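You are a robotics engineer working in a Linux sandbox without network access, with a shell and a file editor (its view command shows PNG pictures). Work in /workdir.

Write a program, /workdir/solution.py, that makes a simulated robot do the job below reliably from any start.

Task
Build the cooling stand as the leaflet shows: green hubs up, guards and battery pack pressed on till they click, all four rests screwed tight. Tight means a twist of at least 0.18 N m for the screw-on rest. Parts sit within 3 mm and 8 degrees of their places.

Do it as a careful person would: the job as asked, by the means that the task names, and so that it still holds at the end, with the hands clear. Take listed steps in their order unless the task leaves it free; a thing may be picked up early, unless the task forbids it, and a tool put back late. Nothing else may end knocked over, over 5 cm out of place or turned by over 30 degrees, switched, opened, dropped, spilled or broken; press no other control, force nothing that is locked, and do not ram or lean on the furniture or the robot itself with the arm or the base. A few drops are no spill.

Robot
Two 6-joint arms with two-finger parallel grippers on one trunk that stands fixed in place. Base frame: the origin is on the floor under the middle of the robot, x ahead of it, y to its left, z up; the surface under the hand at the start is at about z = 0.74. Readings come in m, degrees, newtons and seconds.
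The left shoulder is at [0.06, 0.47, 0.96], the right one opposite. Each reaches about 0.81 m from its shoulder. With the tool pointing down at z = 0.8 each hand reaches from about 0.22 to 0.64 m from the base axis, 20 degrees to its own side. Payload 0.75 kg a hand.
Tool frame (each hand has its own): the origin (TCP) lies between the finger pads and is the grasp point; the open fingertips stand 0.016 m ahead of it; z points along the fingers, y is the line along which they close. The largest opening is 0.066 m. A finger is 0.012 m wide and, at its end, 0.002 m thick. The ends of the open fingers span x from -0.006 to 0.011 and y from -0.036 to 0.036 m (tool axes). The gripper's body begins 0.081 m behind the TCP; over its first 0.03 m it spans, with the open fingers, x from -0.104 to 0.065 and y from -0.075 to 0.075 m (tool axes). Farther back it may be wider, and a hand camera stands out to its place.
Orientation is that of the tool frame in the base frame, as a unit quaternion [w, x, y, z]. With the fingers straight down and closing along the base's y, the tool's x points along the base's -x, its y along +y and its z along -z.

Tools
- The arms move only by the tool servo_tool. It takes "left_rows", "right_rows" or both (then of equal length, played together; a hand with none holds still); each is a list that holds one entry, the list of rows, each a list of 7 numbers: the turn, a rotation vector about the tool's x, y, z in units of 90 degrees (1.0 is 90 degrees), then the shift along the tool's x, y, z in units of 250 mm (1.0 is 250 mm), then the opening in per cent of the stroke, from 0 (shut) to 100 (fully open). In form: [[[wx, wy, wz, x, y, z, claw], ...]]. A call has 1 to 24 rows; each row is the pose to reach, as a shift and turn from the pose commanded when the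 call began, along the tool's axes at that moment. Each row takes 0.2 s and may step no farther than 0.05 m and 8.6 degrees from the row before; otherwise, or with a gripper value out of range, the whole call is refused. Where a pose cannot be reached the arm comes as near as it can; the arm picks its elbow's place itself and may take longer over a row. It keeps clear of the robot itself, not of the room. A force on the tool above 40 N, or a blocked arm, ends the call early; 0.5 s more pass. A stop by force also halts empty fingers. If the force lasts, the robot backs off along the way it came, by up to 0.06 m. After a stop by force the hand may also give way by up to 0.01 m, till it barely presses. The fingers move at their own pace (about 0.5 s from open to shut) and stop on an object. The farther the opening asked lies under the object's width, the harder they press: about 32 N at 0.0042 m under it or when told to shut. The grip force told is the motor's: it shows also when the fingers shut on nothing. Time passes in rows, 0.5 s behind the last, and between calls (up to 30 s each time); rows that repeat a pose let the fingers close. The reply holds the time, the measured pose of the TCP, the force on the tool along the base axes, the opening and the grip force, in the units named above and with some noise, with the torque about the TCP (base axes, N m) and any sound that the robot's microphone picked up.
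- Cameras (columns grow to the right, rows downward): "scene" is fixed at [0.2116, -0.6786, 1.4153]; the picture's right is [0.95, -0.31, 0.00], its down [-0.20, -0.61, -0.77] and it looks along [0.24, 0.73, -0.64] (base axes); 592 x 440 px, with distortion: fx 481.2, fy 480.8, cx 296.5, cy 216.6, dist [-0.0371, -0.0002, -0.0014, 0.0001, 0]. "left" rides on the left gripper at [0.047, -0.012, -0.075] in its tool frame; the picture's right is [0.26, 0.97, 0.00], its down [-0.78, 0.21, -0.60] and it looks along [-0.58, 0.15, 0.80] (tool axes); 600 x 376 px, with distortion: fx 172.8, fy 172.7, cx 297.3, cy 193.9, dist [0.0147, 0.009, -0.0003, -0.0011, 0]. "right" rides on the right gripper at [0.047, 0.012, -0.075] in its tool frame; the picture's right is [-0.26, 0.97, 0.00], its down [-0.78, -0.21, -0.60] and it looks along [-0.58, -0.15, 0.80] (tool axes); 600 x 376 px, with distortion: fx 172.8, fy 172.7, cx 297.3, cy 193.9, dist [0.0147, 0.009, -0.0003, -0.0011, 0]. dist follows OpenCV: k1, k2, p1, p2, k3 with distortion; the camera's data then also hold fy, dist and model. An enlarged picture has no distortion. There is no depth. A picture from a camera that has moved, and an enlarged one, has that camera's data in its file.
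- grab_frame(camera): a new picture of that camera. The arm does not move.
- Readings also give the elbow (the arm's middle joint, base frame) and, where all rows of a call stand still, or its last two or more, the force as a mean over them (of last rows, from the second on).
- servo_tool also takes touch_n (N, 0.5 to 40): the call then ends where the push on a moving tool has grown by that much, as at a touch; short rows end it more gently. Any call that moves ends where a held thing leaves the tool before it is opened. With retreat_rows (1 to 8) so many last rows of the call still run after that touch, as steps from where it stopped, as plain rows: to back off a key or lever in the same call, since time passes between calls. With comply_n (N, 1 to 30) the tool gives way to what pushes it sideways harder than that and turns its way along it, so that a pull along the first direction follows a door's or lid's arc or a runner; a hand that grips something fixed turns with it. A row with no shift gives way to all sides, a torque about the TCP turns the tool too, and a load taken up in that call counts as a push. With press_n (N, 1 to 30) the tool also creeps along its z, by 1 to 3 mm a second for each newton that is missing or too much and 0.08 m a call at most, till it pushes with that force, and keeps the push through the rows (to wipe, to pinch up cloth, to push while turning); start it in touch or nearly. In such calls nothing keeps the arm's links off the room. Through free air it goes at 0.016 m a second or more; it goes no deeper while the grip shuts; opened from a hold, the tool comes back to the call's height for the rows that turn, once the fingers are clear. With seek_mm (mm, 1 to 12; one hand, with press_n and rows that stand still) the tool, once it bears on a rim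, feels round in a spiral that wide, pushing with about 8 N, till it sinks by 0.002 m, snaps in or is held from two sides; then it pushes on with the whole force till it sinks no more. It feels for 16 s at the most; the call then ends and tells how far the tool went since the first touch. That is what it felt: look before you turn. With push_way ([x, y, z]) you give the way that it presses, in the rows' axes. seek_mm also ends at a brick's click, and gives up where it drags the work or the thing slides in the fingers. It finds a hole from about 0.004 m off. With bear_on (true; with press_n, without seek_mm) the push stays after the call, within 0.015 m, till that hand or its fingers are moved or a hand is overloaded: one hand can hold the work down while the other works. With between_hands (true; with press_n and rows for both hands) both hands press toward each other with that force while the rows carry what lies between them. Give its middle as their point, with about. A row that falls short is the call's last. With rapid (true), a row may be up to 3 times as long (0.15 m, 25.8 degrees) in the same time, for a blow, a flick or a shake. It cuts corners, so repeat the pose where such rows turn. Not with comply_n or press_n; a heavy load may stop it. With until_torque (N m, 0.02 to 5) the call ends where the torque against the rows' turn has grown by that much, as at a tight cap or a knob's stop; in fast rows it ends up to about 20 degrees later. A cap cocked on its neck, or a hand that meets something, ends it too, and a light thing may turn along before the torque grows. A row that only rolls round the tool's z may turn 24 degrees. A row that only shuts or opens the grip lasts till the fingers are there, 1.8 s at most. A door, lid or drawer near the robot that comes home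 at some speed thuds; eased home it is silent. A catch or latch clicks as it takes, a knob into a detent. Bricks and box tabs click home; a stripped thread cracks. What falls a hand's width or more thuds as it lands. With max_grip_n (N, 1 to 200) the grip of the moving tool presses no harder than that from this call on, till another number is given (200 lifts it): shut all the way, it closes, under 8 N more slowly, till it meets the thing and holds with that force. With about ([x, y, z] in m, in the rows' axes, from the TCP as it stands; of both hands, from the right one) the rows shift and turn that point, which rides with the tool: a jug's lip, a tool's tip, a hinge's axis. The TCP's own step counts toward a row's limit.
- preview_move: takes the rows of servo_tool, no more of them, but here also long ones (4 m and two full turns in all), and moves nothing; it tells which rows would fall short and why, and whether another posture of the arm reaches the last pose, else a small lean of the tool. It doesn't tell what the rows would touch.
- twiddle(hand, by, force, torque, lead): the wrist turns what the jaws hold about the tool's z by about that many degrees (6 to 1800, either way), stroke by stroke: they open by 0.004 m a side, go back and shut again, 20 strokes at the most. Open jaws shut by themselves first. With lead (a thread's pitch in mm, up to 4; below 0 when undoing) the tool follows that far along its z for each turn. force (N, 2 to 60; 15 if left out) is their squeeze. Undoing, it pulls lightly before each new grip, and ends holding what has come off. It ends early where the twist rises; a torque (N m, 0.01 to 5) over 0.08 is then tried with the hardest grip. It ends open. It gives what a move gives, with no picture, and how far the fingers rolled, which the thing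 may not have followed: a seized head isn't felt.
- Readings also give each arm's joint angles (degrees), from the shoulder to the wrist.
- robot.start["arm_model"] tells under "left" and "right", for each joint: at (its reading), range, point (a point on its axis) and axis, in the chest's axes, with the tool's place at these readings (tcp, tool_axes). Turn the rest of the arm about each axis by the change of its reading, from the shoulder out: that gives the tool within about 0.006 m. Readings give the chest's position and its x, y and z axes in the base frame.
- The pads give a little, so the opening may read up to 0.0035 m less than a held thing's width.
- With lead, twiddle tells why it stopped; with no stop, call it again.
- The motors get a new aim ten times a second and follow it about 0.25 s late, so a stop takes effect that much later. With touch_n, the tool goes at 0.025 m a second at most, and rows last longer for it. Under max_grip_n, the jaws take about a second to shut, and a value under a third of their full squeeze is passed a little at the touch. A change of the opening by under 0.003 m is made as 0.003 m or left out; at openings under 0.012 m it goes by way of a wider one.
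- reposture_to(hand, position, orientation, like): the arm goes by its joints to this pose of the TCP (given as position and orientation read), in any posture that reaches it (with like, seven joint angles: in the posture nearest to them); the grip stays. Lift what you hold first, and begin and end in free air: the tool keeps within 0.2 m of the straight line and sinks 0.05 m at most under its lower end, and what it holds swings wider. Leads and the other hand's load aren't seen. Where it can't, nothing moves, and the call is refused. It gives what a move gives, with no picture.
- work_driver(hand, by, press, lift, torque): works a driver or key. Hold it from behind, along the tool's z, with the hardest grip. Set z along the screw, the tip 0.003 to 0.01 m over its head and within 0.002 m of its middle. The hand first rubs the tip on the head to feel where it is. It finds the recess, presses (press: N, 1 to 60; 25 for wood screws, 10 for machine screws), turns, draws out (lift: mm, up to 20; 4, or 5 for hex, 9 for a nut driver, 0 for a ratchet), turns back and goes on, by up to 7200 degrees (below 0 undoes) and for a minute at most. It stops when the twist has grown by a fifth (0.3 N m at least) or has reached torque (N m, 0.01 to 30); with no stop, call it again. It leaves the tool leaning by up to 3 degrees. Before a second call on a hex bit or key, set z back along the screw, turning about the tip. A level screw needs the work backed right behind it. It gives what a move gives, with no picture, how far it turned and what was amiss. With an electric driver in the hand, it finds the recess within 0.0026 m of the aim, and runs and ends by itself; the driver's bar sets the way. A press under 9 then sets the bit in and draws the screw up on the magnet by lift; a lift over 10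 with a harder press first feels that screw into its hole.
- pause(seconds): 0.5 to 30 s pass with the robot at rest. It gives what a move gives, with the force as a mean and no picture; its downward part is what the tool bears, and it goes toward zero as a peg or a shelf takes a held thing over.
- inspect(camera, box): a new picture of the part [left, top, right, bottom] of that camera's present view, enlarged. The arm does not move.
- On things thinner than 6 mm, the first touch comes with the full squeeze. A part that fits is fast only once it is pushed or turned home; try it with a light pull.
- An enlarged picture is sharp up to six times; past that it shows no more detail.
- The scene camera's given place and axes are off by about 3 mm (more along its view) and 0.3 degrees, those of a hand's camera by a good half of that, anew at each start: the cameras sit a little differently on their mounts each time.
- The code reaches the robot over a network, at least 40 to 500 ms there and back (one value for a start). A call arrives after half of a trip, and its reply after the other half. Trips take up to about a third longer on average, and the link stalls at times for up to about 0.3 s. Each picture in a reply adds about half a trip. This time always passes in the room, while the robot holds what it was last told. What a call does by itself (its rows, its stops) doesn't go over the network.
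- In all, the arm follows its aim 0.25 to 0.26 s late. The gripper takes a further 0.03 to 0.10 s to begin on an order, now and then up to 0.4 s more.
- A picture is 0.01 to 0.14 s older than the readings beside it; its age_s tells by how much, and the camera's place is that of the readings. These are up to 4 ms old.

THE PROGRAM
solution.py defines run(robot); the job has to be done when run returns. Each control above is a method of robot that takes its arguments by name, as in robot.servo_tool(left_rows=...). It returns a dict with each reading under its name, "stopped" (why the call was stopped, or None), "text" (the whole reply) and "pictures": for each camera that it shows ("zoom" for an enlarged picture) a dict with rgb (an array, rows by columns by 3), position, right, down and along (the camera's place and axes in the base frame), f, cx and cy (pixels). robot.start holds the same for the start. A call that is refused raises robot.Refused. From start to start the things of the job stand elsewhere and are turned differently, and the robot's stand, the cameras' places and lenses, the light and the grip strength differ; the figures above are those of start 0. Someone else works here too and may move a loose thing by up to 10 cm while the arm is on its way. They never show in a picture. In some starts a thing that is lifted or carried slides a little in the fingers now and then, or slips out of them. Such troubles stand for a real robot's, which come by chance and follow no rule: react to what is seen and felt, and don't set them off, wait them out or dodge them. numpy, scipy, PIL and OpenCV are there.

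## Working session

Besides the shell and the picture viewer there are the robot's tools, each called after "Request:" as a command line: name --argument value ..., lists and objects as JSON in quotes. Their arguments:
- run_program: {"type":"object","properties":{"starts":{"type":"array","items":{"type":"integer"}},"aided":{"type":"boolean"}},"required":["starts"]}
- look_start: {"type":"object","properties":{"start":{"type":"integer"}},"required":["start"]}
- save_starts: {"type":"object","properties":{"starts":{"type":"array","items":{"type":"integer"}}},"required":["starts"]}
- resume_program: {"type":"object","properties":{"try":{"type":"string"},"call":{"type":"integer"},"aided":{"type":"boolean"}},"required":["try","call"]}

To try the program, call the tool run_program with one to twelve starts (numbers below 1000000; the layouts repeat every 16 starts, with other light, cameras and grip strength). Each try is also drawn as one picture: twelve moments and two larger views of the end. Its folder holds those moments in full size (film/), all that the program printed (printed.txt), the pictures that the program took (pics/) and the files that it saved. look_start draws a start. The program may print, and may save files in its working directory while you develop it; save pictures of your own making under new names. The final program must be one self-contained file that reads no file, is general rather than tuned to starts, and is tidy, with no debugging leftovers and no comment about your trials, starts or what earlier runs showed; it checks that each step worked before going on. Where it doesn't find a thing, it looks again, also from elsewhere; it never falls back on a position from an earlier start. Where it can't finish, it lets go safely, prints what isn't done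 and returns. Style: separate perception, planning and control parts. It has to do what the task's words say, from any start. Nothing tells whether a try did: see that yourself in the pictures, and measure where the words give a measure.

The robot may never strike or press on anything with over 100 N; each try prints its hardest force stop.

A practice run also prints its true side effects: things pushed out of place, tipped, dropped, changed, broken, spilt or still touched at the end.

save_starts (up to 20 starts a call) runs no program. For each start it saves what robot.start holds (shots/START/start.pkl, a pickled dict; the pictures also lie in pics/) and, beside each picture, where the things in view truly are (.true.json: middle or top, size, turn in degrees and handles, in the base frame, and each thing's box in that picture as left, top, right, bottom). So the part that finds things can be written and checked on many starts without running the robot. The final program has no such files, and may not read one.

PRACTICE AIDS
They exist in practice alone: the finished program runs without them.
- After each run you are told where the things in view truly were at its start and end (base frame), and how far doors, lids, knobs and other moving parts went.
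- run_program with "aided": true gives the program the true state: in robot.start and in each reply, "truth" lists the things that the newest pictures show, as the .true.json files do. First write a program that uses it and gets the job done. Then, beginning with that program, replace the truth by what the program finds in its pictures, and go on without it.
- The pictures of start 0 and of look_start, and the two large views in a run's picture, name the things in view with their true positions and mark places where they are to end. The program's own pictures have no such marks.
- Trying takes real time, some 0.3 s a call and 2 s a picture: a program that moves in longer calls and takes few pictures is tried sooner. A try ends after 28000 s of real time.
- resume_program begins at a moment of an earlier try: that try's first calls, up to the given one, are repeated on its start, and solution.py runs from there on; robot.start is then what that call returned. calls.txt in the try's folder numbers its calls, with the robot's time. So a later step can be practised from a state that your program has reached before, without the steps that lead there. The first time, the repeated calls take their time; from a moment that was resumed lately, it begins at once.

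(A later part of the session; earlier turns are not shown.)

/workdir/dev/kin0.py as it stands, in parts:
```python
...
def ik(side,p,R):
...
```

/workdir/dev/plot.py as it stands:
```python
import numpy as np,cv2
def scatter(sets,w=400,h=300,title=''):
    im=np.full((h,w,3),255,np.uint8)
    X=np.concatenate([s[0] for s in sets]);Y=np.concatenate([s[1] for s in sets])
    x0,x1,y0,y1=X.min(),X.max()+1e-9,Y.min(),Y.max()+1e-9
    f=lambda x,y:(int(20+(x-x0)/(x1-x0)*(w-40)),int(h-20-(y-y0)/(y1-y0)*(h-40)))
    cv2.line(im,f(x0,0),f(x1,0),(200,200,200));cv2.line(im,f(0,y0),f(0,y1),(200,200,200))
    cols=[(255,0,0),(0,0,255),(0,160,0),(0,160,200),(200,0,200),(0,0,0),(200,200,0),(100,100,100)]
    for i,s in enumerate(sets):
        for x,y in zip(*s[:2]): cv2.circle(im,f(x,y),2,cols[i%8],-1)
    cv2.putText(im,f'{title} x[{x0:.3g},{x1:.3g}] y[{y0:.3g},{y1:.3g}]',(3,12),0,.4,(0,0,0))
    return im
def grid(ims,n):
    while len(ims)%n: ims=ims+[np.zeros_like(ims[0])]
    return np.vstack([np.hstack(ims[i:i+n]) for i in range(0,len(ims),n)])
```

View /workdir/pics/m.png

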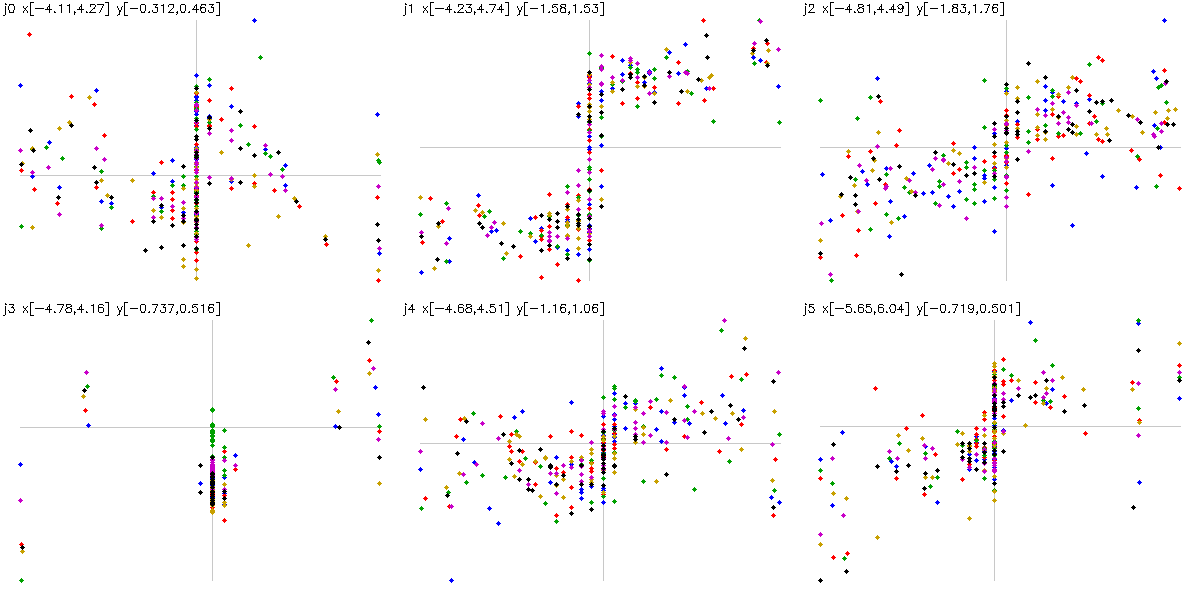

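```bash
cd /workdir/dev; cat > fr2.py <<'EOF'
from kin0 import *
from plot import *
from scipy.optimize import least_squares
np.set_printoptions(precision=2,suppress=True,linewidth=200)
S=[]
for st in (0,1,2):
  D=pickle.load(open(f'../runs/007_start{st}/log.pkl','rb'))
  for sd in ('left','right'):
    E=[e for e in D['log'] if e['side']==sd and e['tag']=='walk']
    Q=np.array([np.delete(e['r'][sd+'_joint angles'],2) for e in E]); dq=np.diff(Q,axis=0)
    P=np.array([e['r'][sd+'_position'] for e in E]); C=np.array([e['cp'] for e in E]); c0=C[0]
    def cmd(x):
        Rm=Rot.from_rotvec(np.radians(x[3:6])).as_matrix()
        return np.array([ik(sd,c0+Rm@(e['cp']-c0)+x[:3]/1000,Rm@e['cR']) for e in E])
    def err(x): return cmd(x)[1:]-Q[1:]
    def res(x):
        return np.r_[((err(x)-np.sign(dq)*x[6:])*(abs(dq)>.15)).ravel(),err(x)[:,3].mean()]
    s=least_squares(res,np.zeros(12),loss='soft_l1',f_scale=.2)
    print(st,sd,s.x, 'rms',np.sqrt((res(s.x)[:-1].reshape(-1,6)**2).sum(0)/(1e-9+(abs(dq)>.15).sum(0))))
    if st==1 and sd=='left':
        qc=cmd(s.x)
        for i in range(1,len(E)): print(E[i]['r']['clock'],'dC',(C[i]-C[i-1])*1000,'dP',(P[i]-P[i-1])*1000,'dqc',(qc[i]-qc[i-1])[[0,1,2,4]],'dq',dq[i-1][[0,1,2,4]],'e',(qc[i]-Q[i])[[0,1,2,4]])
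EOF
python3 fr2.py
```

```text
0 left [ -3.66   2.03 -15.88   0.84   1.36   0.01   0.06   0.91   0.4   -0.     0.21   0.17] rms [0.14 0.17 0.39 0.   0.21 0.12]
0 right [ -3.06  -2.08 -15.82  -0.89   1.37   0.13   0.02   0.93   0.33   0.     0.2    0.1 ] rms [0.14 0.27 0.47 0.   0.22 0.09]
1 left [ -3.29   2.22 -15.6    1.11   1.35  -0.22   0.1    0.93   0.44  -0.     0.27   0.19] rms [0.09 0.16 0.41 0.   0.21 0.1 ]
25.4 dC [0.35 0.82 0.33] dP [ 0.3 -0.2 -0.2] dqc [-0.09 -0.07  0.07  0.  ] dq [ 0.   0.1 -0.2  0.1] e [-0.01  0.22  0.93 -0.52]
26.8 dC [-2.61  1.81  0.89] dP [-4.2  2.9 -6.9] dqc [-0.   -0.93  1.59 -0.66] dq [ 0.   0.   1.4 -0.5] e [-0.01 -0.71  1.12 -0.67]
27.8 dC [-2.15  2.32  1.46] dP [-3.9  2.6 -2.7] dqc [-0.07 -0.91  1.44 -0.52] dq [ 0.  -0.7  2.  -0.7] e [-0.08 -0.92  0.56 -0.5 ]
29.2 dC [2.35 0.23 4.37] dP [0.7 1.2 2.1] dqc [-0.15  0.27 -1.35  1.08] dq [-0.2  0.  -0.4  0.4] e [-0.04 -0.66 -0.39  0.19]
30.2 dC [-0.74 -0.16 -0.48] dP [ 0.1 -0.1  0.4] dqc [ 0.06 -0.12  0.31 -0.2 ] dq [ 0.  -0.1  0.   0. ] e [ 0.02 -0.67 -0.08 -0.01]
32.0 dC [ 1.2   0.08 -0.58] dP [ 0.6 -0.4  0.5] dqc [-0.08  0.29 -0.43  0.14] dq [ 0.   0.  -0.1  0. ] e [-0.06 -0.39 -0.4   0.13]
33.0 dC [-3.13 -1.03  0.03] dP [-0.9  0.6 -1. ] dqc [ 0.27 -0.55  1.02 -0.47] dq [ 0.  -0.1  0.4 -0.2] e [ 0.21 -0.83  0.22 -0.14]
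34.4 dC [2.52 6.28 2.03] dP [2.2 3.4 1.6] dqc [-0.68 -0.5   0.53 -0.04] dq [-0.4 -0.3  0.2 -0.1] e [-0.07 -1.03  0.55 -0.08]
35.4 dC [-2.71 -1.89 -0.17] dP [-1.4  0.4  0.1] dqc [ 0.32 -0.31  0.61 -0.3 ] dq [ 0.1 -0.2  0.5  0. ] e [ 0.15 -1.13  0.65 -0.38]
36.8 dC [-0.84  0.43  0.43] dP [-1.3  0.3  1.8] dqc [ 0.01 -0.27  0.42 -0.15] dq [ 0.  -0.5  0.5 -0.1] e [ 0.16 -0.9   0.57 -0.43]
38.2 dC [ 8.47 -4.45 -1.51] dP [ 8.4 -6.  10.9] dqc [-0.11  2.68 -4.75  2.07] dq [ 0.   0.8 -3.7  1.4] e [ 0.05  0.98 -0.48  0.23]
39.7 dC [16.34  5.17  5.3 ] dP [17.1  3.5  5.1] dqc [-1.34  3.17 -7.05  3.88] dq [-1.2  3.6 -7.7  4.2] e [-0.09  0.55  0.17 -0.09]
40.7 dC [-0.51 -1.65  0.17] dP [ 0.3 -0.2  0.2] dqc [ 0.17  0.16 -0.33  0.17] dq [ 0.   0.1 -0.2  0.1] e [ 0.08  0.61  0.04 -0.02]
42.1 dC [ 0.22 -2.45 -1.37] dP [ 0.  -0.9 -0.8] dqc [ 0.19  0.58 -0.84  0.26] dq [ 0.   0.2 -0.4  0.1] e [ 0.27  0.99 -0.4   0.15]
43.1 dC [-0.29 -3.78 -0.39] dP [-1.  -4.3 -0.8] dqc [ 0.33  0.68 -1.22  0.54] dq [ 0.5  0.5 -0.9  0.3] e [ 0.1   1.16 -0.72  0.39]
44.9 dC [-17.71  -1.45 -14.57] dP [-19.   -1.6 -29.3] dqc [ 1.11 -3.83 10.12 -6.29] dq [ 1.2 -1.4  8.5 -5.5] e [ 0.01 -1.26  0.9  -0.4 ]
45.9 dC [0.59 0.89 0.32] dP [0.  0.  0.2] dqc [-0.11 -0.02 -0.02  0.04] dq [0. 0. 0. 0.] e [-0.1  -1.29  0.88 -0.35]
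47.3 dC [-1.64  1.46 -1.  ] dP [-2.8  1.8 -0.6] dqc [-0.03 -0.56  1.25 -0.69] dq [ 0.  -0.9  1.7 -0.8] e [-0.13 -0.94  0.43 -0.25]
48.2 dC [ 3.52 -4.29  3.66] dP [ 5.2 -3.4 11.7] dqc [ 0.16  1.33 -3.24  1.91] dq [ 0.   0.  -2.3  1.4] e [ 0.03  0.39 -0.51  0.26]
49.7 dC [-0.16 -9.99 -2.51] dP [  0.3 -10.4   3.3] dqc [ 0.83  1.84 -3.03  1.19] dq [ 0.8  1.1 -2.7  1. ] e [ 0.06  1.14 -0.85  0.45]
51.1 dC [ 0.05  0.27 -0.98] dP [ 0.6 -0.4 -0.8] dqc [-0.03  0.01  0.17 -0.18] dq [ 0.   0.3 -0.3  0. ] e [ 0.04  0.85 -0.37  0.27]
52.5 dC [-2.21  0.4  -0.93] dP [-1.4  1.1 -2.8] dqc [ 0.1  -0.59  1.31 -0.72] dq [ 0.   0.   0.6 -0.2] e [ 0.13  0.25  0.34 -0.25]
53.5 dC [ 0.94  3.04 -6.6 ] dP [-0.9  0.2 -5.9] dqc [-0.31  0.04  1.2  -1.24] dq [ 0.   0.   1.1 -1.2] e [-0.17  0.3   0.44 -0.29]
54.9 dC [ 0.18 17.73  9.72] dP [-2.1 19.9 -3.3] dqc [-1.49 -3.34  4.46 -1.12] dq [-1.5 -2.3  5.  -1.5] e [-0.17 -0.74 -0.1   0.08]
55.8 dC [-0.81  0.75  0.25] dP [-0.5  0.1  0.9] dqc [-0.02 -0.31  0.53 -0.22] dq [ 0.  -0.2  0.2  0. ] e [-0.18 -0.85  0.23 -0.14]
57.6 dC [ 1.79 -0.69 -2.96] dP [ 0.5 -0.8  1.6] dqc [-0.04  0.67 -0.69  0.02] dq [ 0.   0.  -0.2  0. ] e [-0.23 -0.18 -0.26 -0.12]
58.6 dC [-0.44 -1.78  3.1 ] dP [ 0.5 -0.3  1.4] dqc [ 0.18  0.   -0.61  0.6 ] dq [ 0.   0.  -0.3  0.2] e [-0.05 -0.18 -0.56  0.28]
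60.0 dC [  1.55 -13.05  -9.56] dP [  3.6 -13.9   0.2] dqc [ 1.    2.99 -3.84  0.85] dq [ 0.9  1.9 -3.7  0.7] e [ 0.05  0.91 -0.7   0.43]
61.0 dC [ 0.88  0.68 -0.64] dP [ 0.4 -0.3 -0.3] dqc [-0.11  0.14 -0.14  0.  ] dq [ 0.   0.1 -0.3  0.1] e [-0.05  0.95 -0.54  0.33]
62.4 dC [-0.    0.89  0.94] dP [0.3 0.3 0.3] dqc [-0.07 -0.2   0.21 -0.  ] dq [ 0.   0.1 -0.1  0.1] e [-0.13  0.65 -0.23  0.23]
63.8 dC [ 3.5   1.03 -0.38] dP [2.8 1.3 0.3] dqc [-0.29  0.72 -1.31  0.59] dq [-0.3  0.4 -1.   0.6] e [-0.11  0.97 -0.54  0.22]
65.2 dC [-10.58  10.82  -6.37] dP [-13.1  13.4 -20.8] dqc [-0.31 -3.77  8.45 -4.68] dq [-0.3 -2.   8.2 -4.6] e [-0.12 -0.8  -0.29  0.14]
66.2 dC [-0.14  0.03 -1.43] dP [0.2 0.2 0.2] dqc [ 0.    0.06  0.17 -0.23] dq [-0.1 -0.1  0.   0. ] e [-0.01 -0.65 -0.12 -0.09]
67.7 dC [ 0.67 -1.3   1.72] dP [ 1.5 -0.8  2.2] dqc [ 0.07  0.22 -0.75  0.54] dq [ 0.   0.  -0.4  0.1] e [ 0.06 -0.43 -0.48  0.34]
68.7 dC [-0.5   2.68  4.88] dP [0.9 0.6 4.1] dqc [-0.2  -0.8   0.57  0.24] dq [-0.1 -0.4  0.   0.3] e [-0.04 -0.83  0.09  0.28]
70.5 dC [  3.06  -7.01 -12.11] dP [ 5.3 -5.3  2.2] dqc [ 0.42  2.47 -2.33 -0.14] dq [ 0.1  0.8 -2.   0.1] e [ 0.28  0.84 -0.24  0.04]
71.5 dC [ 1.75 -0.11 -0.69] dP [ 1.4 -1.  -0.5] dqc [-0.09  0.45 -0.73  0.28] dq [ 0.   0.5 -0.9  0.4] e [ 0.18  0.79 -0.07 -0.08]
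72.8 dC [ 0.29 -0.38  1.7 ] dP [ 0.1 -0.1  0.1] dqc [ 0.02  0.01 -0.36  0.35] dq [ 0.   0.  -0.1  0.1] e [ 0.2   0.81 -0.33  0.17]
73.8 dC [ 0.14  0.05 -2.86] dP [ 0.   0.  -0.2] dqc [-0.01  0.21  0.16 -0.37] dq [0. 0. 0. 0.] e [ 0.19  1.01 -0.17 -0.2 ]
75.5 dC [  0.56 -10.68  32.12] dP [ 1.1 -8.  28. ] dqc [ 0.86  0.19 -6.61  6.41] dq [ 0.7  0.1 -5.6  5.7] e [ 0.35  1.11 -1.18  0.51]
1 right [ -3.38  -2.44 -15.79  -1.14   1.4    0.03  -0.03   0.9    0.39   0.     0.23   0.13] rms [0.11 0.12 0.27 0.   0.15 0.11]
2 left [ -3.51   2.31 -16.19   1.08   1.63  -0.04   0.04   0.96   0.41   0.     0.19   0.17] rms [0.07 0.07 0.18 0.   0.11 0.04]
2 right [ -3.78  -2.04 -16.11  -1.     1.47   0.14   0.06   0.92   0.43   0.     0.26   0.14] rms [0.12 0.12 0.24 0.   0.13 0.05]
```

```bash
cd /workdir; python3 -c "
from PIL import Image
W=Image.new('RGB',(1800,1200))
for i in range(16):
    c='left' if i%2 else 'right'
    m=Image.open(f'shots/{i}/pics/000_{c}.png').crop((75,0,525,300))
    W.paste(m,((i%4)*450,(i//4)*300))
W.save('pics/m.png')
"
```

```text
(no output)
```

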